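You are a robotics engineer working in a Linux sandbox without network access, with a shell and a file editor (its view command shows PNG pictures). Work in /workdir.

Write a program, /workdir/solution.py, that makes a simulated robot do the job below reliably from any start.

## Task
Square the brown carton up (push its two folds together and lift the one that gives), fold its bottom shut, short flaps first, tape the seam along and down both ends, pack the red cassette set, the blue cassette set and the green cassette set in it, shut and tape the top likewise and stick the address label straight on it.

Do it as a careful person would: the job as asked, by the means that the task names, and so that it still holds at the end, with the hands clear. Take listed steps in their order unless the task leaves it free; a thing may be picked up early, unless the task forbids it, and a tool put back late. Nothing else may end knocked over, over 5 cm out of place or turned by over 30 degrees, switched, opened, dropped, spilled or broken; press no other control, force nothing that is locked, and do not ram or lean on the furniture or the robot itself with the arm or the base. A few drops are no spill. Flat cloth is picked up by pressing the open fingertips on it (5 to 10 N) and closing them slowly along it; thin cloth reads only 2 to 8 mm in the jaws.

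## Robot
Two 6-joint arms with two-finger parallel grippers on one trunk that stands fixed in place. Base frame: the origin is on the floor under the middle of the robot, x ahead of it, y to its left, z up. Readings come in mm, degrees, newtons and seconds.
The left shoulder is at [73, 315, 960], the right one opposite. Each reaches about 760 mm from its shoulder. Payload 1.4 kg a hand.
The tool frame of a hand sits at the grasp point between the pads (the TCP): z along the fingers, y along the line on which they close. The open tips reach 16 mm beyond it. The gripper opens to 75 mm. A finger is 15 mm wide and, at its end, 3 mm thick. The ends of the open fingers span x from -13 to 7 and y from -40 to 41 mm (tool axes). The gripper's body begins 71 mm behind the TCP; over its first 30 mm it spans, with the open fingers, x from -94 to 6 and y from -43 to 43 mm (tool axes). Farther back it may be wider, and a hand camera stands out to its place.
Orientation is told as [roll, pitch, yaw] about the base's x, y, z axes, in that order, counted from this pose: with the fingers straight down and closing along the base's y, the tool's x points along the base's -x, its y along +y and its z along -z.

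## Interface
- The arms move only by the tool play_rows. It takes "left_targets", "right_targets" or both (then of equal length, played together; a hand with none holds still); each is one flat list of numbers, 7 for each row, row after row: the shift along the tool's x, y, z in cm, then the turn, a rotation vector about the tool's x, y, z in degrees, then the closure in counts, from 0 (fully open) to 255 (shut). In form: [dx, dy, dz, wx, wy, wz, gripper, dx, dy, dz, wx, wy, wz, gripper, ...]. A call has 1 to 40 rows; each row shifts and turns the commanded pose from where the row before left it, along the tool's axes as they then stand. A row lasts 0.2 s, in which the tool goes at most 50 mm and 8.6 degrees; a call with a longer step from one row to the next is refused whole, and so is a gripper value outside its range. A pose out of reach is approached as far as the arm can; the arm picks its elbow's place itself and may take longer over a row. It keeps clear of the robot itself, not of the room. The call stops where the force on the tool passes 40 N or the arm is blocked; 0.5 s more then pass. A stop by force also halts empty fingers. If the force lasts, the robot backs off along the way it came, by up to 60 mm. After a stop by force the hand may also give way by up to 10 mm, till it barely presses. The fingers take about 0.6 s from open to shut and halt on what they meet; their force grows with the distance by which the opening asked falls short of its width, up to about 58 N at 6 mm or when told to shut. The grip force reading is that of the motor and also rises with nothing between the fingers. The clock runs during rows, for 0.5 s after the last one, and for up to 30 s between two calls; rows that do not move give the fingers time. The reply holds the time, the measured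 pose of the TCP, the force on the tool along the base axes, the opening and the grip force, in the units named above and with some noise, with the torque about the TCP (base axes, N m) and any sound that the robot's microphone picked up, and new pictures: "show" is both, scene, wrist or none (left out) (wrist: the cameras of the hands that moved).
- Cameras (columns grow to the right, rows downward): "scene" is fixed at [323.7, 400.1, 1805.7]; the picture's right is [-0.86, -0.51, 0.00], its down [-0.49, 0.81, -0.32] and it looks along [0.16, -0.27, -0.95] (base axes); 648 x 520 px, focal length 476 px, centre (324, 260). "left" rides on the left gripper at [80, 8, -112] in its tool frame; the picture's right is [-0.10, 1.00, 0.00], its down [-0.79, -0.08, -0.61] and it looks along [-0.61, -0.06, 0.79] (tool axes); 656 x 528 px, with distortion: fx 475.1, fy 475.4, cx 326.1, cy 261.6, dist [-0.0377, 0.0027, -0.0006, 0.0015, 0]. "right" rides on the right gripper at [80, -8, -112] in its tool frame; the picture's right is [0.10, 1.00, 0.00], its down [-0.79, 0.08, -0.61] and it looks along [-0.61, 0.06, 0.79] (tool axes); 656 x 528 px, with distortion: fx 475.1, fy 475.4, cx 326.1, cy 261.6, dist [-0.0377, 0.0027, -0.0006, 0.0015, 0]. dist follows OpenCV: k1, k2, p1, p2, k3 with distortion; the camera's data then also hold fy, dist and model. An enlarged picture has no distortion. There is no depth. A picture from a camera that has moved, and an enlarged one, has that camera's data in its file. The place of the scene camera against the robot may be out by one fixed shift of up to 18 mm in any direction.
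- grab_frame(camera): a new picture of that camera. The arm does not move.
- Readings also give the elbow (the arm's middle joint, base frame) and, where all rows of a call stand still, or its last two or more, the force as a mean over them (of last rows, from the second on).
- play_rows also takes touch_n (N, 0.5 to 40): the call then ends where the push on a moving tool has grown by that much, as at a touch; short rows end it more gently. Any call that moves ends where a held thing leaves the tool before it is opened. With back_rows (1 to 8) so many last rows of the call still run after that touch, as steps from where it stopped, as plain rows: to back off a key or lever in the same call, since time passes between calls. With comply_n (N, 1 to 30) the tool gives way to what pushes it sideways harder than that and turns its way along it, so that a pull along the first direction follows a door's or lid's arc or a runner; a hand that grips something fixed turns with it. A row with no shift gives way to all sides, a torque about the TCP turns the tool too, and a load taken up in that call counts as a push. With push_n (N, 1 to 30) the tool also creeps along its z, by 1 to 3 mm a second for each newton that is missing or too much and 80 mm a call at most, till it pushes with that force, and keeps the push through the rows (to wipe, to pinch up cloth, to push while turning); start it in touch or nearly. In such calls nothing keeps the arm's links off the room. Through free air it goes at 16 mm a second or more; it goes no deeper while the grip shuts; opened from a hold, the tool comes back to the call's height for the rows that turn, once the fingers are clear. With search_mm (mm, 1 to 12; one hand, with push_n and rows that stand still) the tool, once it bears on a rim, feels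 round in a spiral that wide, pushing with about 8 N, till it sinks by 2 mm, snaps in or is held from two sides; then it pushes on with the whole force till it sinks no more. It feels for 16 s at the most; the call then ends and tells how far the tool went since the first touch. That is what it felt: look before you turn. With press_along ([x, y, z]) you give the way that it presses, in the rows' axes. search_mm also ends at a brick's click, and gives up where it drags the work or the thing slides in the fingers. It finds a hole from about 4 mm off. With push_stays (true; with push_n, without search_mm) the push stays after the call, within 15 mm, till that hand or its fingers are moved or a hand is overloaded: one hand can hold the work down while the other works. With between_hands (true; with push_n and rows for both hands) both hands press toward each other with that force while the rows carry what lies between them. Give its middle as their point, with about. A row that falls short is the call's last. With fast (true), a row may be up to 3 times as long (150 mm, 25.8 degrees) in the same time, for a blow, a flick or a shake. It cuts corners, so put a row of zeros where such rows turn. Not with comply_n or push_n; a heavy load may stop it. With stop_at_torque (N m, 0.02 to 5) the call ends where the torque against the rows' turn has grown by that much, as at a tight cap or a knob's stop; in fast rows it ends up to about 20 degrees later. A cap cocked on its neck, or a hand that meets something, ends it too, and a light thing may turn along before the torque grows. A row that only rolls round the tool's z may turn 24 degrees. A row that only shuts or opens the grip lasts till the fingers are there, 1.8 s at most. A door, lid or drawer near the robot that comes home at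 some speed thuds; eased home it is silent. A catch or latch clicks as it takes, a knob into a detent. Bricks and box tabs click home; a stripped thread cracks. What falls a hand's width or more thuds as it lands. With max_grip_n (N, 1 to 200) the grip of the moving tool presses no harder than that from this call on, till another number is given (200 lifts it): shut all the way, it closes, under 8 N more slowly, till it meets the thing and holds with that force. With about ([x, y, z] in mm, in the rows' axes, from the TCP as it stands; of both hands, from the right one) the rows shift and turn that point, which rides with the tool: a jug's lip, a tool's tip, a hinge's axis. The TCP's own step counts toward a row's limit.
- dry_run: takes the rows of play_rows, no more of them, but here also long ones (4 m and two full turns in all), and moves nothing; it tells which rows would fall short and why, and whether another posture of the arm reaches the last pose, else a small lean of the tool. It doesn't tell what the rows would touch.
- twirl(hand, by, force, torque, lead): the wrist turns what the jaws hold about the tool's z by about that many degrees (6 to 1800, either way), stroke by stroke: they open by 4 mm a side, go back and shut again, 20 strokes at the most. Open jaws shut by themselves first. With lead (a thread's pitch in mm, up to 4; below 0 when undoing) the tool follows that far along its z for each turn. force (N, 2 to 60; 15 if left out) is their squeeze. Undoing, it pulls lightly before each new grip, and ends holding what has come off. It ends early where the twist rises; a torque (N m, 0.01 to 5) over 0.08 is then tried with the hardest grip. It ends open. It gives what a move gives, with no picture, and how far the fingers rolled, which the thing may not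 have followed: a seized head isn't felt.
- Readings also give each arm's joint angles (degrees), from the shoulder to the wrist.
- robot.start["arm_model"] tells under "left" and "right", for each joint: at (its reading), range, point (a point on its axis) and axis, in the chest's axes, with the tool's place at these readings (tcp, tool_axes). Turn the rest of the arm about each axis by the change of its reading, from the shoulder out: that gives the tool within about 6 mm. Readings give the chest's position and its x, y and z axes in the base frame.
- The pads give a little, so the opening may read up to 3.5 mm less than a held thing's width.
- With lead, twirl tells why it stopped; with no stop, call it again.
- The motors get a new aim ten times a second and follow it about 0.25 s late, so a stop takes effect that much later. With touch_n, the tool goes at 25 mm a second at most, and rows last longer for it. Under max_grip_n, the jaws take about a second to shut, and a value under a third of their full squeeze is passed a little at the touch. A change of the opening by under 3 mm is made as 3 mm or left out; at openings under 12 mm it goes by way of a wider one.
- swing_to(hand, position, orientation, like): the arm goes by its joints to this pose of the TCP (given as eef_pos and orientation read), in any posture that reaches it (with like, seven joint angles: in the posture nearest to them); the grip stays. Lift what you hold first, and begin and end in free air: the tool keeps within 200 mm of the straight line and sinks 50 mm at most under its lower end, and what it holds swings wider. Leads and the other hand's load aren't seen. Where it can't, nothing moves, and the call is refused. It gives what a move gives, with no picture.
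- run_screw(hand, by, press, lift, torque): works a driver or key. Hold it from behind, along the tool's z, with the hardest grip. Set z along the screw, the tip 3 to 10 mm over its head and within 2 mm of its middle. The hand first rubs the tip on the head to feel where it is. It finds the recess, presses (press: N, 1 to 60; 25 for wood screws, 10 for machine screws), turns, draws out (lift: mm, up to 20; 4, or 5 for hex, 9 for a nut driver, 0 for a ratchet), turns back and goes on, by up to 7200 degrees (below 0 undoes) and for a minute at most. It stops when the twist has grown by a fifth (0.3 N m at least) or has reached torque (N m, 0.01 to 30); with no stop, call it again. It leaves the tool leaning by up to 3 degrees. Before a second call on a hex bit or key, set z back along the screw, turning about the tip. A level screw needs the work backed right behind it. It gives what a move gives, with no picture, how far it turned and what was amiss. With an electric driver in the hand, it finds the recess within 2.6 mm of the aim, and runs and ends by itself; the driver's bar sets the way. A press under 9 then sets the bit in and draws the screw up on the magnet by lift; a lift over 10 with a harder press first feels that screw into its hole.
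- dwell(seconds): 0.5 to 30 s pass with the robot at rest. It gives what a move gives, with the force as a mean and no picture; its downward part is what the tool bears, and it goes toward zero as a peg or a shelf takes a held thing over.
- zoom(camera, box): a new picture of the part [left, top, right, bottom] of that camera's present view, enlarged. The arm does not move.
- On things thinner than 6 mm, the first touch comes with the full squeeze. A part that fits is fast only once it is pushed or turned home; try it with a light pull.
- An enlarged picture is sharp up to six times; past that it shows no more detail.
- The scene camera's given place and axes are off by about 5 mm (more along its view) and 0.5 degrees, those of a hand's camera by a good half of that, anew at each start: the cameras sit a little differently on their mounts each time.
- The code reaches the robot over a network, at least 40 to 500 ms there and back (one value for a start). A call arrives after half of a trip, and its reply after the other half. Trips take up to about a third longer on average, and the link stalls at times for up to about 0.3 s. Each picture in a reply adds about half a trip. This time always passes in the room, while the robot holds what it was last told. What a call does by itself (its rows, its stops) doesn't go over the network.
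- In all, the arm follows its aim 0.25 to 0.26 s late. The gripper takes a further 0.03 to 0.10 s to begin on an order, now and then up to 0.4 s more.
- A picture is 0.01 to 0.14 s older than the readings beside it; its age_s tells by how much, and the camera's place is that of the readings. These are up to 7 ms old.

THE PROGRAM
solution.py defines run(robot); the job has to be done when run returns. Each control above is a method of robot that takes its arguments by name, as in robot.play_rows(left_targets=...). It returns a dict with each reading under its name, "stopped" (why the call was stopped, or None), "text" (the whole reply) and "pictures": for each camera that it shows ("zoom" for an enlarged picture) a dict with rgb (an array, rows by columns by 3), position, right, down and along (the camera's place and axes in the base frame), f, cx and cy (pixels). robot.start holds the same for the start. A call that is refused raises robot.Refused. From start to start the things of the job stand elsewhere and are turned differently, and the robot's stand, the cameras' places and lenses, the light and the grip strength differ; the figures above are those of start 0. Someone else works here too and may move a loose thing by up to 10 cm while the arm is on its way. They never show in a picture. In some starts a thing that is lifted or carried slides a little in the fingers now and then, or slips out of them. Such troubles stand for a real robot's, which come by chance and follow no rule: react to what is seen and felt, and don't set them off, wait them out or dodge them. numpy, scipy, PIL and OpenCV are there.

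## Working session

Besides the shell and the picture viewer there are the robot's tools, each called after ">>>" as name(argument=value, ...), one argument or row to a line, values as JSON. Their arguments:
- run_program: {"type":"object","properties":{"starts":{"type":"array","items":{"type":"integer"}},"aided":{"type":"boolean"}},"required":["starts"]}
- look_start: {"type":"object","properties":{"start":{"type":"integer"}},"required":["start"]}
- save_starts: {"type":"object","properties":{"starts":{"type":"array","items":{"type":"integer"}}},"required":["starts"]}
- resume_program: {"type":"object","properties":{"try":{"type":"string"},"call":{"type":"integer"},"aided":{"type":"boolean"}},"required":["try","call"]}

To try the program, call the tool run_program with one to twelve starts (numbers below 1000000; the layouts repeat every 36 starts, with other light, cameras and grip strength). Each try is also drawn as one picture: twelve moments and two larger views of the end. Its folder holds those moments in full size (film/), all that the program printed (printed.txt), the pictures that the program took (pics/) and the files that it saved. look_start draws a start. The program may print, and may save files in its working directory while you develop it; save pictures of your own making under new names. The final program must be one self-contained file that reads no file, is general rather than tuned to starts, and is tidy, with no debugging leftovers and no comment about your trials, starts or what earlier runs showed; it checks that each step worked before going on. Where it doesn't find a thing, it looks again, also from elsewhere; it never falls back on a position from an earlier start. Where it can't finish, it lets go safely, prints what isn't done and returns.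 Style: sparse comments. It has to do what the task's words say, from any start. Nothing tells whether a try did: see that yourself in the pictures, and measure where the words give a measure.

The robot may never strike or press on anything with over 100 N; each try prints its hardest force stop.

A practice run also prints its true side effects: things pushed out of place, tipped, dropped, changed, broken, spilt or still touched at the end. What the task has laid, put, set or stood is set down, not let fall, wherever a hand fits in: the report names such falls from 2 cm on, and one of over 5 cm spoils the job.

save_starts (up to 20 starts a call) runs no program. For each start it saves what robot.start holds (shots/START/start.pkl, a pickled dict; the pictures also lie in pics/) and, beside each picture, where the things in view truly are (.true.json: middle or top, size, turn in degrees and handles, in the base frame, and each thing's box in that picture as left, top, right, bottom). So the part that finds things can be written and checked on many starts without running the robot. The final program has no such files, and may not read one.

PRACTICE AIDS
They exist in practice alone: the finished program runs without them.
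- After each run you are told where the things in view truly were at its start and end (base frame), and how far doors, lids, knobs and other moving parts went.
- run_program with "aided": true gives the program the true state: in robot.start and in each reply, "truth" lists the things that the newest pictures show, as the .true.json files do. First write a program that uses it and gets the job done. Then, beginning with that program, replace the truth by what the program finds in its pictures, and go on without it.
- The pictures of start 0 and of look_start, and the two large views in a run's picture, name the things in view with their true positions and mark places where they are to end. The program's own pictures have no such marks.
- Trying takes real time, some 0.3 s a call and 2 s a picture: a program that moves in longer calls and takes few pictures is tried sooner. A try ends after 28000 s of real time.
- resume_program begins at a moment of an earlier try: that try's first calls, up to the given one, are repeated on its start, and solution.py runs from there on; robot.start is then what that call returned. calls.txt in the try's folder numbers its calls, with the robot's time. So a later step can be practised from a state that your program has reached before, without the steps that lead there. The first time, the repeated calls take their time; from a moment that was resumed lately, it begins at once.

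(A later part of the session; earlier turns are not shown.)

```bash
cd /workdir; for s in 145 146 152 154; do echo "=== $s"; awk '/^>>/{s=$0} {l[NR]=$0} /^STOP/ && !/left the tool/ {print s; for(i=NR-5;i<=NR;i++) print "   " l[i]; n=5; next} n>0 {print "   " $0; n--}' runs/093_start$s/log.txt | cut -c1-210; done
```

```text
=== 145
>> 7 tape the bottom
      call 372 heard: rip, rip, rip, rip
     #372 (-70 12 38 -1.5 -6) roller (-60 -3 10) F [14. -3.  3.] [-1. -1. 13.] 21.8
         slip [  5.4 -12.    6.5] miss [-15.5  15.3  -4.1] (rip rip rip rip)
     #373 (-112.5 12 35 -1.5 -6) roller (-74 -47 11) F [23. -7. -1.] [-0. -2. 11.] 21.8
         slip [  5.4 -12.    2.4] miss [-43.7  58.6  -1.5] ()
   STOP 747.2 stopped in row 1 (left hand): the arm was blocked (hand on something outside); the commanded pose is now the measured one
      call 375 heard: snap
   strip False
   resync right [-2.4 -6.6 10.2 -4.7  1.1 -2. ]
     lift 0.7 (87.6 78.2)
     seen [495.8 -41.6 859. ] -37.0 86.9 [90. 90. 90. 90.] | W 87.7 Bb:90 Fb:90 Lb:90 Rb:90 Bt:1 ([492.5 -42.5 859. ]) ((-37.0 90))
>> 12 stick the label on
     lift -1.1 (95.2)
   in hand [ 3.  -1.2 -0.3  0.7 -0.1  1.1] 76.7 [494.4 -29.3 904.3] (((486.0 -30.0 902.0) -84.0 49))
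     #814 hover tip [469.5 -27.  922.6]  [0.7 0.5 1.4] 0.4
     #815 down tip [452.3 -30.1 844.9]  [0.5 2.1 2.4] 0.4
   REACH , approached as far as the arm can: row 17 (row 17: joint 6 at its end (1 is at the shoulder); short by 9.0 mm and 0.0 degrees) right joints allow a turn about 
   STOP 1688.2 out of reach
     #817 laid tip [398.5 -34.7 876. ]  [ 0.  0. -0.] 10.4
   resync left [ 0.  -0.7  2.  -1.1 -0.5 -0.3]
     lift -0.7 (90.1)
   label lies [481.7 -32.9 -85.2] (479.9 -29.2 -84.9) 100.0 [479.5  -5.1 789.2] 5.0 (((479.0 -33.0 840.0) -85.0 0))
   == checkpoint 12 call 830 t 1740.5 cpu 119.8
=== 146
>> 9 pack it
     lift -0.7 (90.0)
     seen [433.8  38.6 789.2] 3.3 90.3 [-0.79 -0.17 -0.48  0.73] | W 89.5 Bb:90 Fb:90 Lb:90 ([424.  37. 790.]) ((3.0 90))
   packed red 5347.8 (((473.0 44.0 783.0) 93.0 0) ((238.0 459.0 776.0) 90.0 0) ((336.0 498.0 776.0) -124.0 0))
   right blue 3.0 -4.6 [-0.57 -0.82  0.  ] [411.2 612.3 782.7]
   drag blue left [234.9 467.8 777. ] [ 20.8 118.2   0. ] 4
   STOP 885.8 stopped in row 3 (left hand): the force on the tool passed its limit at 62 N (the readings are from after the stop); the commanded pose is now the measured one
   resync left [-2.2 -0.7  1.2 -0.9 -2.  -1.7]
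   pick blue 1 [ 0. 56.  0.] [-28.   0.  26.] [ 0.12  0.   -0.99] 6.4 [433.8  38.6]
   moved? [-1.3 -0.1  1.9 -0. ] 94.4 540
   put [-1.1 -2.5 -0.3] 36.4 14.1
     lift 0.6 (88.7)
=== 152
>> 3 open the carton
   == checkpoint 2 call 150 t 257.5 cpu 109.0
   >> 3 open the carton
   bring [ 463.   132.2 -107.7] [ 460.  135. -105.] True 1
   part 9.0 [ 0.38  0.6  -0.71] [ 0.69 -0.22 -0.69]
   moved? [ 1.1 -0.  -0.1  0.1] 96.8 2190
   STOP 289.9 stopped in row 2 (left hand): the force on the tool passed its limit at 42 N (the readings are from after the stop); the commanded pose is now the measured one
   ledge 4.9 5.3 2.5 [  -0.6 -107.     7.4]
   under 7.2 [336.7 -14.2   8.5] [  -0.8 -108.9    6.2]
     #195 lifted (l (-21 7 -19) (0 0 8) 74.5) (r (1 -2 -1) (0 0 -1) 0.0)
     seen [450.5  66.5 746.5] -108.3 2.3 [0. 0. 0. 0.] | W 2.0  ([447.   65.5 746.5]) ((-108.0 0))
   bring [ 472.4  132.9 -108.3] [ 460.  135. -105.] True 1
>> 3 open the carton
     #195 lifted (l (-21 7 -19) (0 0 8) 74.5) (r (1 -2 -1) (0 0 -1) 0.0)
     seen [450.5  66.5 746.5] -108.3 2.3 [0. 0. 0. 0.] | W 2.0  ([447.   65.5 746.5]) ((-108.0 0))
   bring [ 472.4  132.9 -108.3] [ 460.  135. -105.] True 1
   push 3.6 ([ 0.18 -0.39 -0.9 ] [ 0.1  -0.03 -0.99])
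   moved? [ 0.26 -0.58 -0.74 -0.1 ] 100.0 1800
   STOP 367.2 stopped in row 26 (right hand): the arm was blocked (hand on something outside); the commanded pose is now the measured one
     #229 over (l (0 0 0) (2 5 4) 0.0) (r (0 0 0) (0 0 1) 0.0)
   resync right [ 0.   2.2 -5.2  7.4  0.9 -2.1]
     seen [440.3  90.8 746.6] -112.3 2.4 [0. 0. 0. 0.] | W 2.0  ([437.5  90.  746.5]) ((-112.0 0))
   bring [ 466.8  155.5 -112.3] [ 460.  135. -105.] False 5
   slide 13.5 [ 466.8  155.5 -112.3] [ 460.  135. -105.]
>> 3 open the carton
   moved? [ 1.1  0.2 -1.1 -0.1] 99.2 1320
     seen [441.5  72.8 747.4] -105.3 3.0 [0. 0. 0. 0.] | W 2.0  ([440.5  73.5 746.5]) ((-105.0 0))
   bring [ 460.   140.2 -105.3] [ 460.  135. -105.] True 1
   part 9.0 [ 0.5   0.5  -0.71] [ 0.69 -0.19 -0.69]
   moved? [ 2.2  0.4 -1.3 -0. ] 96.3 2190
   STOP 447.4 stopped in row 2 (left hand): the force on the tool passed its limit at 48 N (the readings are from after the stop); the commanded pose is now the measured one
   ledge 4.9 5.3 2.9 [  -1.5 -108.8    7.8]
   under 6.7 [335.1 -13.4   8.2] [  -2.7 -113.4    6.4]
     #309 lifted (l (-19 3 -18) (-1 0 8) 74.2) (r (-1 11 9) (0 -4 -2) 0.0)
     seen [448.2  76.9 749.4] -105.4 4.7 [0. 0. 0. 0.] | W 4.5  ([445.   76.  749.5]) ((-106.0 0))
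   bring [ 466.7  144.2 -105.4] [ 460.  135. -105.] True 1
=== 154
>> 7 tape the bottom
     #384 (-116 -46 32 5 -1.3) roller (-106 6 -58) F [-4. -0. -4.] [ 0.  2. 12.] 21.8
         slip [-8.3 -7.5  6. ] miss [-1.6  1.7  6.4] (rip)
     #385 (-140 -25 50 0 0) roller (-133 11 -35) F [-0.  1. -5.] [ 1.  0. 13.] 21.8
         slip [-8.3 -7.5  6. ] miss [ 1.5 -4.   3.7] ()
      call 386 heard: snap
   STOP 669.4 stopped in row 16 (right hand): the arm was blocked; the commanded pose is now the measured one
   strip True
   resync right [-0.5 -2.7  8.1 -3.6  0.9 -2.5]
   resync right [ 0.1  1.4 -1.8  1.2 -0.1  0.9]
     lift 1.1 (85.8)
     seen [485.4 -26.5 859. ] -38.0 87.9 [90. 90. 90. 90.] | W 88.4 Bb:90 Fb:90 Lb:90 Rb:90 Bt:1 Ft:2 ([494.  -21.5 859. ]) ((-38.0 90))
>> 12 stick the label on
   == checkpoint 11 call 665 t 1161.8 cpu 106.6
   >> 12 stick the label on
   label grip (66 15 -1 10) 6
   label grip (66 15 -1 10) 6
   label [ 446.6 -284.6  -90.3] [ 445.1 -284.   -90.3] (((455.0 -280.0 815.0) -90.0))
   STOP 1176.2 stopped in row 6 (right hand): the force on the tool passed its limit at 47 N (the readings are from after the stop); the commanded pose is now the measured one
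     #674 open tip [ 421.7 -282.8  833.8]  [-1.8  2.7 -1.9] 74.6
     #675 raised tip [ 445.  -283.2  852.3]  [-2.1  3.  -0.5] 74.6
     #676 pinched tip [ 416.4 -282.   843.6]  [-0.9  1.9 -1. ] 0.3
     #677 peeled tip [ 469.5 -282.9  952. ]  [-3.9  2.5  0.6] 0.3
   label grip (66 15 -1 10) 6
```

```bash
cd /workdir; cat src/carry.py
```

```text
# How far the fingers lean across a cassette set as they come down on it, how wide they stand, and how awkward that is.
TAKES = np.array([(0, 56, 0), (11, 61, 4.4), (-11, 61, 4.4), (22, 67, 8.8), (-22, 67, 8.8), (0, 44, 14)])
STRAIGHT_DOWN = np.outer((85, 12, 0), Z)


def cassette_grips(shifts, tilts=(0, 7, 14, 25)):
    """The tool's poses in a cassette set's frame."""
    grips = list(itertools.product(shifts, sorted({*tilts, *(-t for t in tilts)}), (1, -1)))
    return (np.array([vec(shift, 0, 26) for shift, _, _ in grips]),
            np.array([frame(vec(sin(tilt), 0, -cos(tilt)), Y * flip) for _, tilt, flip in grips]))


def leaning(grips, lean):
    """The grips with the fingers leaning across the set, which tilts into line with them as they close."""
    return grips[0] - vec(0, 14 * sin(lean), 17 * abs(sin(lean))), rot(X, lean) @ grips[1]


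def from_above(thing, grips, way):
    ps = thing.middle + grips[0] @ thing.axes.T
    return ps[:, None] + way, repeated(thing.axes @ grips[1], len(way))


def putting_scores(a, goal, grips, way, obstacles):
    return a.score('left', *from_above(goal, grips, way), 46, obstacles, other=False)


def taking_scores(b, colour, grips):
    """For each way to come down and each grip. Taken both aslant and off its middle, a set may swing in the fingers."""
    way, around = np.outer((0, 30, 70), Z), b.blocks(colour)
    swings = 7 * np.outer(np.abs(TAKES[:, 0]) > 15, grips[0][:, 0] != 0)
    return np.array([b.a.score('left', *from_above(b.things[colour], leaning(grips, lean), way), width, around, other=False)
                     for lean, width, _ in TAKES]) - swings


def cassette_again(b, colour, views, least=0.58):
    """A cassette set as it stands or lies now, first sought where it was; or None."""
    old, others, masked = b.things[colour], b.solids(colour), b.blocks('carton', 'feeder', *ORDER)
    yaw, found, best = bearing(old.axes[:, 0]), None, least
    for form, anywhere in itertools.product((cassette, toppled), (False, True)):
        for guess in cassette_guesses(views, colour, form, others, masked) if anywhere else [(*old.middle[:2], yaw)]:
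            k, support, _ = fit(lambda k: [form(*k)], (*guess, 0), (6, 6, 4, 1.5), views, colour, others, 6)
            if support > best:
                found, best = form(*k[:2], yaw + wrap(k[2] - yaw, 180)), support + 0.05
            if best > 0.88:
                return found
    return found


def seek_cassette(b, colour):
    b.things[colour] = b.search(f'{colour} cassette set', lambda views: cassette_again(b, colour, views), b.things[colour].middle, ['left'])


def stays_put(b, colour):
    """With the left hand over a cassette set: finds it again and returns whether it is about as it was."""
    old = b.things[colour]
    now = cassette_again(b, colour, [b.e.hand('left'), b.e.scene(old.middle, 380)])
    if now is None:
        seek_cassette(b, colour)
        return False
    b.things[colour] = now
    return norm(now.middle - old.middle) < 12 and norm(rotvec(old.axes.T @ now.axes)) < 10


def glance(b):
    """Notes where the cassette sets, the gun and the feeder are if the fixed camera shows them elsewhere."""
    views = [b.e.scene(vec(470, y, TABLE), 600) for y in (300, -300)]
    for colour in (c for c in ORDER if c in b.things):
        now = cassette_again(b, colour, views, 0.68)
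        if now is not None and norm(now.middle - b.things[colour].middle) > 15:
            note('glance', colour, b.things[colour].middle, now.middle)
            b.things[colour] = now
    for again, old, keep in ((gun_again, b.gun, b.set_gun), (label_again, b.label, b.set_label)):
        pose = again(b, views)
        if pose is not None and 15 < norm(pose[:2] - old[:2]) < 130:
            note('glance', old, pose)
            keep(pose)


def hold_cassette(a, grip):
    centres = (np.array(list(itertools.product((-42, 0, 42), (0,), (-20, 20)))) - grip[0]) @ grip[1]
    a.hold('left', np.column_stack([centres, np.full(6, 23)]), 1.7, -grip[0] @ grip[1])


def lose_cassette(b, colour, grip):
    """Finds a set that has slipped out of the fingers, and whatever it may have struck."""
    a = b.a
    b.things[colour] = cassette(*a.point('left')[:2], bearing(a.pose('left')[1] @ grip[1][0]))
    a.hold('left', None)
    a.grip('left', 47)
    a.shift('left', Z * np.clip(TABLE + 160 - a.point('left')[2], 0, 100), speed=20)
    seek_cassette(b, colour)
    glance(b)


def scooping(thing, grip, side):
    """A toppled set all but fills the jaws: one finger goes down beside it and nudges it along while the other comes down."""
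    finger, poses = vec(0, 37.5 * side * np.sign(grip[1][2, 1]), 16), []
    for beside, up, roll in ((12, 70, 22), (12, 6, 22), (-5, 6, 22), (-9, 6, 12), (-13, 6, 0), (-13, 0, 0)):
        R = rot(X, side * roll) @ grip[1]
        poses.append(holding((thing.middle, thing.axes), (grip[0] + grip[1] @ finger + vec(0, up, side * beside) - R @ finger, R)))
    return poses


def path_score(a, poses, around):
    return a.score('left', *(np.array([x]) for x in zip(*poses)), 75, around[1:], around[:1], False)[0]


def scooping_plan(b, thing, around):
    """The grip on a toppled set and the side it is scooped from; and their score."""
    grips = [(vec(0, 3 + 16 * cos(tilt), 0), frame(vec(sin(tilt), -cos(tilt), 0), Z * flip)) for tilt in (0, 18, -18, 35, -35) for flip in (1, -1)]
    return first_good(itertools.product(grips, (1, -1)), [lambda option: path_score(b.a, scooping(thing, *option), around)], 5)


def righting_plan(b, colour, grip):
    """The poses by which the hand sets a scooped set down nearly upright and draws its finger out from under it."""
    thing, around = b.things[colour], b.blocks(colour)
    places, outlines = parking_places(b, floor_taken([b.things['carton']]))
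    places = sorted(itertools.compress(places, gap(outlines, around[1:]) > 45), key=lambda p: norm(p.middle - thing.middle))

    def way(place, roll):
        p, R = holding((place.middle, place.axes @ rot(X, 17) @ rot(Y, roll)), grip)
        return [(p + Z * 60, R), (p + Z * 2, R), (p + Z * 2 - unit(R[:, 2] * (1, 1, 0)) * 55, R)]

    def room_beyond(poses):
        fallen = vec(*(poses[1][0] + 1.2 * (poses[1][0] - poses[2][0]))[:2], TABLE + 20, 0)
        return min(inside(b.table, fallen), gap(fallen[None], around[1:])) - 55

    ways = (way(turned, roll) for place in places[::3] for turned in either_way(place) for roll in (0, 180))
    return first_good(ways, [room_beyond, lambda poses: path_score(b.a, poses, around)], 2.5)


def drag_cassette(b, colour):
    """Presses on a toppled set that cannot be scooped where it lies and slides it toward open table."""
    a, thing, around = b.a, b.things[colour], b.blocks(colour)
    rim, top, leans = outline(thing), thing.middle + Z * CASSETTE[1] / 2, hands(range(0, 360, 30), (10, 25, 40), range(-90, 91, 45))

    def merit(d):
        rims = rim + np.outer((0, 0.2, 0.4, 0.7, 1), (*d, 0))[:, None]
        room = np.minimum(gap(rims, around[1:]), inside(b.table, rims).min(-1) + 15)
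        return min(room[-1], 90) - abs(norm((top + d - FOOT['left'])[:2]) - 390) / 2 - 20 * max(0, min(room[0], 12) - room.min())

    def plan(d, side):
        tips = top + np.outer((0, 0, 0.5, 1, 1), d) + np.outer((45, 0, 0, 0, 45), Z)
        scores, ps, Rs = tip_plan(a, side, tips, leans, around, [])
        return best_path((np.minimum(scores, 6) - 2 * Rs[:, 0, 2, 2], ps, Rs))

    shifts = sorted((far * heading(yaw) for far in (60, 120) for yaw in range(0, 360, 20)), key=merit, reverse=True)[:6]
    (d, side), score = first_good(itertools.product(shifts, SIDES), [lambda option: plan(*option)[0]], 4)
    note('drag', colour, side, top, d, score)
    if score < 0:
        raise Trouble(f'the toppled {colour} cassette set is out of reach')
    _, ps, Rs = plan(d, side)
    a.closure[side] = 255
    a.reach(side, ps[0], Rs[0], b.blocks())
    a.move(side, ps[1] + Z * 15, speed=10)
    if a.feel(side, -Z, 28) is not None:
        start = a.pose(side)[0]
        a.play({side: [braced(side, start + d * t, Rs[0], -Z * 6) for t in np.linspace(0, 1, 22)]})
        b.things[colour] = Block(thing.middle + d, thing.axes, thing.size)
    a.move(side, a.pose(side)[0] + Z * 50, Rs[0], speed=10)
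    a.park('right', b.blocks())
    seek_cassette(b, colour)


def right_cassette(b, colour):
    """Stands a toppled cassette set on its long edge again, or at least brings it nearer to that."""
    a, ((grip, side), taking) = b.a, scooping_plan(b, b.things[colour], b.blocks(colour))
    way, putting = righting_plan(b, colour, grip) if taking >= 0 else (None, -np.inf)
    note('right', colour, taking, putting, grip[1][:, 2], way and way[1][0])
    if putting < -2:
        return drag_cassette(b, colour)
    a.closure['left'] = 0
    a.reach('left', *scooping(b.things[colour], grip, side)[0], b.blocks())
    a.level('left')
    if not stays_put(b, colour):
        return None
    poses = scooping(b.things[colour], grip, side)
    a.move('left', *poses[0])
    a.play({'left': through(poses[:2], 12) + through(poses[1:], 3, 2.5)})
    if not 66 < a.grip('left', 0, max_grip_n=14) < 74:
        a.grip('left', 75)
        a.move('left', *poses[0], speed=10)
        return seek_cassette(b, colour)
    hold_cassette(a, grip)
    try:
        a.shift('left', Z * 35, speed=10)
        a.travel('left', *way[0], b.blocks(colour))
        a.level('left')
        a.move('left', way[1][0] + Z * 14, speed=8)
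        a.feel('left', -Z, 30, 3)
    except Slipped:
        return lose_cassette(b, colour, grip)
    a.hold('left', None)
    b.things[colour] = cassette(*a.point('left')[:2], bearing(way[1][1] @ grip[1][0]))
    a.grip('left', 75)
    a.shift('left', -Z * 3, speed=2)
    a.shift('left', way[2][0] - way[1][0], speed=4)
    a.shift('left', Z * 40)
    return seek_cassette(b, colour)


def pick_cassette(b, colour, goals, way, obstacles, grips):
    """Grips a cassette set so that it can be set down at one of the goals; returns that goal and the grip, or None."""
    a, putting = b.a, np.array([putting_scores(b.a, g, grips, way, obstacles) for g in goals])[:, None]
    awkward = 6 * np.abs(grips[1][:, 0, 2]) + np.abs(grips[0][:, 0]) / 6 + TAKES[:, 2:]
    for _ in range(10):
        thing = b.things[colour]
        if thing.axes[2, 2] < 0.5:
            right_cassette(b, colour)
            continue
        scores = np.minimum(taking_scores(b, colour, grips) - 2, putting)
        table = np.minimum(scores, 7) * 3 - awkward - 0.3 * np.arange(len(goals))[:, None, None]
        g, i, k = np.unravel_index(np.argmax(table), table.shape)
        note('pick', colour, g, TAKES[i], grips[0][k], grips[1][k][:, 2], scores[g, i, k], goals[g].middle[:2])
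        if scores[g, i, k] < -1:
            return None
        grip, (lean, width, _) = (grips[0][k], grips[1][k]), TAKES[i]
        p, R = holding((thing.middle, thing.axes), leaning(grip, lean))
        a.closure['left'] = counts(width)
        a.reach('left', p + Z * 70, R, b.blocks())
        if not stays_put(b, colour):
            continue
        p, R = holding((b.things[colour].middle, b.things[colour].axes), leaning(grip, lean))
        a.move('left', p + Z * 45, R)
        if width < 50:
            a.level('left')
        if not a.move('left', p, speed=12) and 30 < a.grip('left', 0, max_grip_n=14) < 42 + abs(lean) / 1.5:
            hold_cassette(a, grip)
            return goals[g], grip
        a.grip('left', width)
        a.move('left', p + Z * 70, R)
        seek_cassette(b, colour)
    raise Trouble(f'the {colour} cassette set could not be gripped')


def lower_cassette(b, colour, stops, ready):
    """Takes the held set down by the stops; returns whether it got there, and else lifts it out again."""
    a = b.a
    a.travel('left', *stops[0], b.blocks(colour), margin=26)
    a.level('left')
    if not ready():
        return False
    stopped = a.play({'left': through(stops[:-1], 16) + glide(stops[-2], (stops[-1][0] - Z * 2, stops[-1][1]), 4)})
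    note('put', a.lag('left'), a.opening('left'), a.reply['left_grasp_force'])
    if a.opening('left') < 20:
        raise Slipped('the cassette set has left the fingers')
    left = stops[-1][0] - a.pose('left')[0]
    if norm(left) < 14 or not stopped and norm(left[:2]) < 8 and norm(left) < 19:
        return True
    a.play({'left': through([a.pose('left')] + [stop for stop in stops[::-1] if stop[0][2] > a.pose('left')[0][2]], 16)})
    return False


def set_aside(b, colour, grip):
    """Lowers the held set onto free table near where it stood."""
    a, home, around = b.a, b.things[colour], b.blocks(colour)
    places, outlines = parking_places(b, floor_taken([b.things['carton']]))
    places = sorted(itertools.compress(places, gap(outlines, around[1:]) > 30), key=lambda p: norm(p.middle - home.middle))
    fits = lambda place: putting_scores(a, place, (grip[0][None], grip[1][None]), STRAIGHT_DOWN, around)[0]
    b.things[colour] = place = first_good((turned for p in (home, *places) for turned in either_way(p)), [fits], 4)[0]
    p, R = holding((place.middle, place.axes), grip)
    a.travel('left', p + STRAIGHT_DOWN[0], R, around)
    a.move('left', p + Z * 35, speed=12)
    a.feel('left', -Z, 45, 4)


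def move_cassette(b, colour, goals, way, obstacles, grips, ready=lambda: True):
    """Carries a cassette set to one of the goals, to which way leads down; returns False if no grip serves.

    If the goal is not ready or free, the set is put aside."""
    a = b.a
    for _ in range(4):
        picked = pick_cassette(b, colour, goals, way, obstacles, grips)
        if picked is None:
            return False
        goal, grip = picked
        p, R = holding((goal.middle, goal.axes), grip)
        stops = [(p + offset, R) for offset in way]
        try:
            a.shift('left', Z * 35, speed=10)
            there = lower_cassette(b, colour, stops, ready)
            if not there:
                set_aside(b, colour, grip)
        except Slipped:
            lose_cassette(b, colour, grip)
            continue
        a.hold('left', None)
        a.grip('left', 47)
        if not there:
            a.shift('left', Z * 85, speed=22)
            raise Trouble(f'the place for the {colour} cassette set is not free')
        a.play({'left': through(stops[::-1], 22)})
        b.things[colour] = goal
        return True
    raise Trouble(f'the {colour} cassette set keeps slipping')


def floor_taken(blocks, plans=()):
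    """The cells of the table that the blocks take, and the hands where their plans bring them as low as a cassette set."""
    taken = np.any([block.distance(GROUND + Z * (block.middle[2] - TABLE)) < 0 for block in blocks], 0).astype(np.uint8)
    for plan in plans:
        for side, path in plan.items():
            balls = arm_balls(side, inverse(side, *path)[0], 48).reshape(-1, 4)
            for *centre, radius in balls[balls[:, 2] - balls[:, 3] < TABLE + CASSETTE[2] + 12]:
                cv2.circle(taken, [int(i) for i in cells(vec(*centre))[::-1]], int(radius / CELL + 0.5), 1, -1)
    return taken > 0


def cells(points):
    index = np.clip(np.rint((points - GROUND[0, 0])[..., :2] / CELL).astype(int), 0, np.subtract(GROUND.shape[:2], 1))
    return index[..., 0], index[..., 1]


def room_from(taken, outlines):
    return ndimage.distance_transform_edt(~taken, CELL)[cells(outlines[..., :3])].min(-1)


def parking_places(b, taken):
    """Free places at which the left hand can set a cassette set down and pick it up again, and their outlines."""
    grid = itertools.product(np.arange(b.table[0] + 32, 660, 20), np.arange(-100, 780, 20), range(0, 180, 30))
    places = [cassette(*pose) for pose in grid]
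    outlines, reach = np.array([outline(p) for p in places]), np.array([p.middle - FOOT['left'] for p in places]) * (1, 1, 0)
    radial = np.abs((unit(reach) * [p.axes[:, 0] for p in places]).sum(1))
    free = ((room_from(taken, outlines) > 22) & (gap(outlines, b.blocks(*ORDER)[1:]) > 36) & (inside(b.table, outlines, (12, 18)).min(-1) > 0)
            & (norm(reach) > 235) & (norm(reach) < 475 + 55 * radial))
    return [p for p, ok in zip(places, free) if ok], outlines[free]


def clear_away(b, taken, wanted=None, also=()):
    """Sets the cassette sets that stand on taken cells down elsewhere, and off the wanted cells if it can be.

    Returns whether any was moved."""
    waiting = [c for c in ORDER if c in b.things]
    todo = sorted((c for c in waiting if c in also or room_from(taken, outline(b.things[c])) < 10), key=lambda c: -b.things[c].middle[1])
    if not todo:
        return False
    b.a.park('right', b.blocks())
    places, outlines = parking_places(b, taken)
    apart = lambda blocks: gap(outlines, blocks) > 30
    lasting = room_from(taken if wanted is None else wanted, outlines) > 22
    for _ in range(8):
        colour, old = todo[0], b.things[todo[0]]
        free = np.flatnonzero(apart([b.things[c] for c in waiting if c != colour]))
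        left = apart([b.things[c] for c in waiting if c not in todo]) * (1 + 3 * lasting) * (len(todo) > 1)
        cost = [norm(places[i].middle - old.middle) / 400 - 2 * lasting[i] - 3 * left @ apart([places[i]]) / (left.sum() + 1) for i in free]
        best = free[np.argsort(cost)]
        goals = [turned for i in (*best[:8], *best[8::9][:8]) for turned in either_way(places[i])]
        note('clear', colour, todo, len(places), len(free), lasting[free].sum())
        if goals and move_cassette(b, colour, goals, STRAIGHT_DOWN, b.blocks(colour), cassette_grips((0, -25, 25), (0, 12, 25, 38, 50))):
            todo.pop(0)
        else:
            todo = [c for c in waiting if c not in todo] + todo[1:] + todo[:1]
        if not todo:
            return True
    raise Trouble('there is no room for the cassette sets')


def either_way(block):
    return [Block(block.middle, rot(Z, turn) @ block.axes, block.size) for turn in (0, 180)]
```

```bash
cd /workdir; sed -n '/>> 9 /,/>> 10/p' runs/093_start146/log.txt | cut -c1-200 | head -40; grep -n 'glance\|clear\|put \|pick' runs/093_start146/log.txt | head -20 | cut -c1-200; cat src/pack.py
```

```text
>> 9 pack it
pick red 1 [ 0. 56.  0.] [-18.   0.  26.] [ 0.24  0.   -0.97] 3.7 [483.9  41.2]
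moved? [-0.9  1.1  3.   0.5] 97.8 460
put [ 2.3 -3.9 -7.4] 36.4 14.5
  lift -0.7 (90.0)
  seen [433.8  38.6 789.2] 3.3 90.3 [-0.79 -0.17 -0.48  0.73] | W 89.5 Bb:90 Fb:90 Lb:90 ([424.  37. 790.]) ((3.0 90))
packed red 5347.8 (((473.0 44.0 783.0) 93.0 0) ((238.0 459.0 776.0) 90.0 0) ((336.0 498.0 776.0) -124.0 0))
right blue 3.0 -4.6 [-0.57 -0.82  0.  ] [411.2 612.3 782.7]
drag blue left [234.9 467.8 777. ] [ 20.8 118.2   0. ] 4
STOP 885.8 stopped in row 3 (left hand): the force on the tool passed its limit at 62 N (the readings are from after the stop); the commanded pose is now the measured one
resync left [-2.2 -0.7  1.2 -0.9 -2.  -1.7]
pick blue 1 [ 0. 56.  0.] [-28.   0.  26.] [ 0.12  0.   -0.99] 6.4 [433.8  38.6]
moved? [-1.3 -0.1  1.9 -0. ] 94.4 540
put [-1.1 -2.5 -0.3] 36.4 14.1
  lift 0.6 (88.7)
  seen [433.1  39.1 789.2] 3.2 90.5 [-0.76  0.18 -0.09  0.23] | W 89.5 Bb:90 Fb:90 Lb:90 ([424.  37. 790.]) ((3.0 90))
packed blue 3645.9 (((473.0 44.0 783.0) 93.0 0) ((425.0 39.0 780.0) -88.0 0) ((336.0 498.0 776.0) -124.0 0))
pick green 1 [ 0. 56.  0.] [-18.   0.  26.] [ 0.24  0.   -0.97] 2.9 [382.2  36.3]
moved? [-0.  -1.9  0.4 -0.1] 84.1 440
put [ 2.2  2.3 -2.2] 36.4 14.1
  lift -0.2 (85.9)
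  seen [433.6  38.7 789.2] 3.2 90.6 [-0.7 -2.  -0.4  0.5] | W 89.5 Bb:90 Fb:90 Lb:90 Lt:-2 ([423.5  37.  790. ]) ((3.0 90))
packed green 3711.7 (((473.0 44.0 783.0) 93.0 0) ((425.0 38.0 780.0) -88.0 0) ((371.0 31.0 783.0) 92.0 0))
== checkpoint 9 call 551 t 997.1 cpu 153.1
>> 10 fold the top shut
12:clear blue (blue red) 837 342 342
13:pick blue 0 [ 0. 56.  0.] [ 0.  0. 26.] [ 0.  0. -1.] 13.0 [244.5 460. ]
14:put [ 1.1  1.1 -2.3] 36.4 14.1
15:clear red (red) 837 309 309
16:pick red 0 [ 0. 56.  0.] [ 0.  0. 26.] [ 0.  0. -1.] 13.0 [404.5 460. ]
17:put [ 0.4  1.3 -1.1] 36.0 13.8
21:glance blue [244.5 460.  776. ] [234.9 467.8 758.5]
165:pick red 1 [ 0. 56.  0.] [-18.   0.  26.] [ 0.24  0.   -0.97] 3.7 [483.9  41.2]
167:put [ 2.3 -3.9 -7.4] 36.4 14.5
175:pick blue 1 [ 0. 56.  0.] [-28.   0.  26.] [ 0.12  0.   -0.99] 6.4 [433.8  38.6]
177:put [-1.1 -2.5 -0.3] 36.4 14.1
181:pick green 1 [ 0. 56.  0.] [-18.   0.  26.] [ 0.24  0.   -0.97] 2.9 [382.2  36.3]
183:put [ 2.2  2.3 -2.2] 36.4 14.1
SLOTS, SHIFTS = (51, 0, -51), (-28, -18, 18, 28)


def slots(box, along):
    """A cassette set standing across the carton, either way round."""
    return either_way(cassette(*box.at(along, 0, 0)[:2], bearing(box.axes[:, 1]), 5))


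def way_in(box, along):
    """Down between the flaps at the carton's near end, then over to the slot."""
    back = box.axes[:, 0] * min(0, -45 - along)
    return np.array([back + Z * 178, back + Z * 130, back + Z * 85, Z * 80, Z * 45, Z * 12, Z * 0])


def packing_score(a, box, blocks):
    grips = cassette_grips(SHIFTS)
    return min(putting_scores(a, slots(box, along)[0], grips, way_in(box, along), blocks + box.plates()).max() for along in SLOTS)


def in_box(b, colour, views):
    """The area of that colour that the views show inside the carton; None if it is too small for a cassette set."""
    within_walls = b.box.body(False).distance(GROUND + Z * 50) < -6
    area = max(np.nansum(plan_of([view], colour, 76, b.box.plates())[within_walls]) * CELL ** 2 for view in views)
    note('packed', colour, area, [(t['centre'], t['yaw'], t['tilt']) for t in thing('cassette set')])
    return area if area > 900 or FAKE else None


def pack(b):
    a = b.a
    packable = lambda box: packing_score(a, box, b.blocks('carton', *ORDER)) + 2
    for colour, along in list(zip(ORDER, SLOTS))[len(b.packed):]:
        if packable(b.box) < 2.5:
            carry_box(b, best_carry(b, near(b.turning + (-15, 25, 0)), 0, packable))
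        a.park('right', b.blocks())
        for _ in range(3):
            if move_cassette(b, colour, slots(b.box, along), way_in(b.box, along), b.blocks('carton', *ORDER) + b.box.plates(),
                             cassette_grips(SHIFTS), lambda: not b.box_moved(['left'])):
                break
            clear_away(b, floor_taken([Block(b.box.middle, b.box.axes, (280, 230, 9))]), also=[colour])
        else:
            raise Trouble(f'the {colour} cassette set is out of reach')
        b.see_box((6, 3, 0.5, 3))
        if in_box(b, colour, [b.e.scene(b.box.middle), b.e.hand('left')]) is None:
            b.search(f'{colour} cassette set', lambda views: in_box(b, colour, views), b.box.middle + Z * 30)
        del b.things[colour]
        b.packed.append(colour)
```

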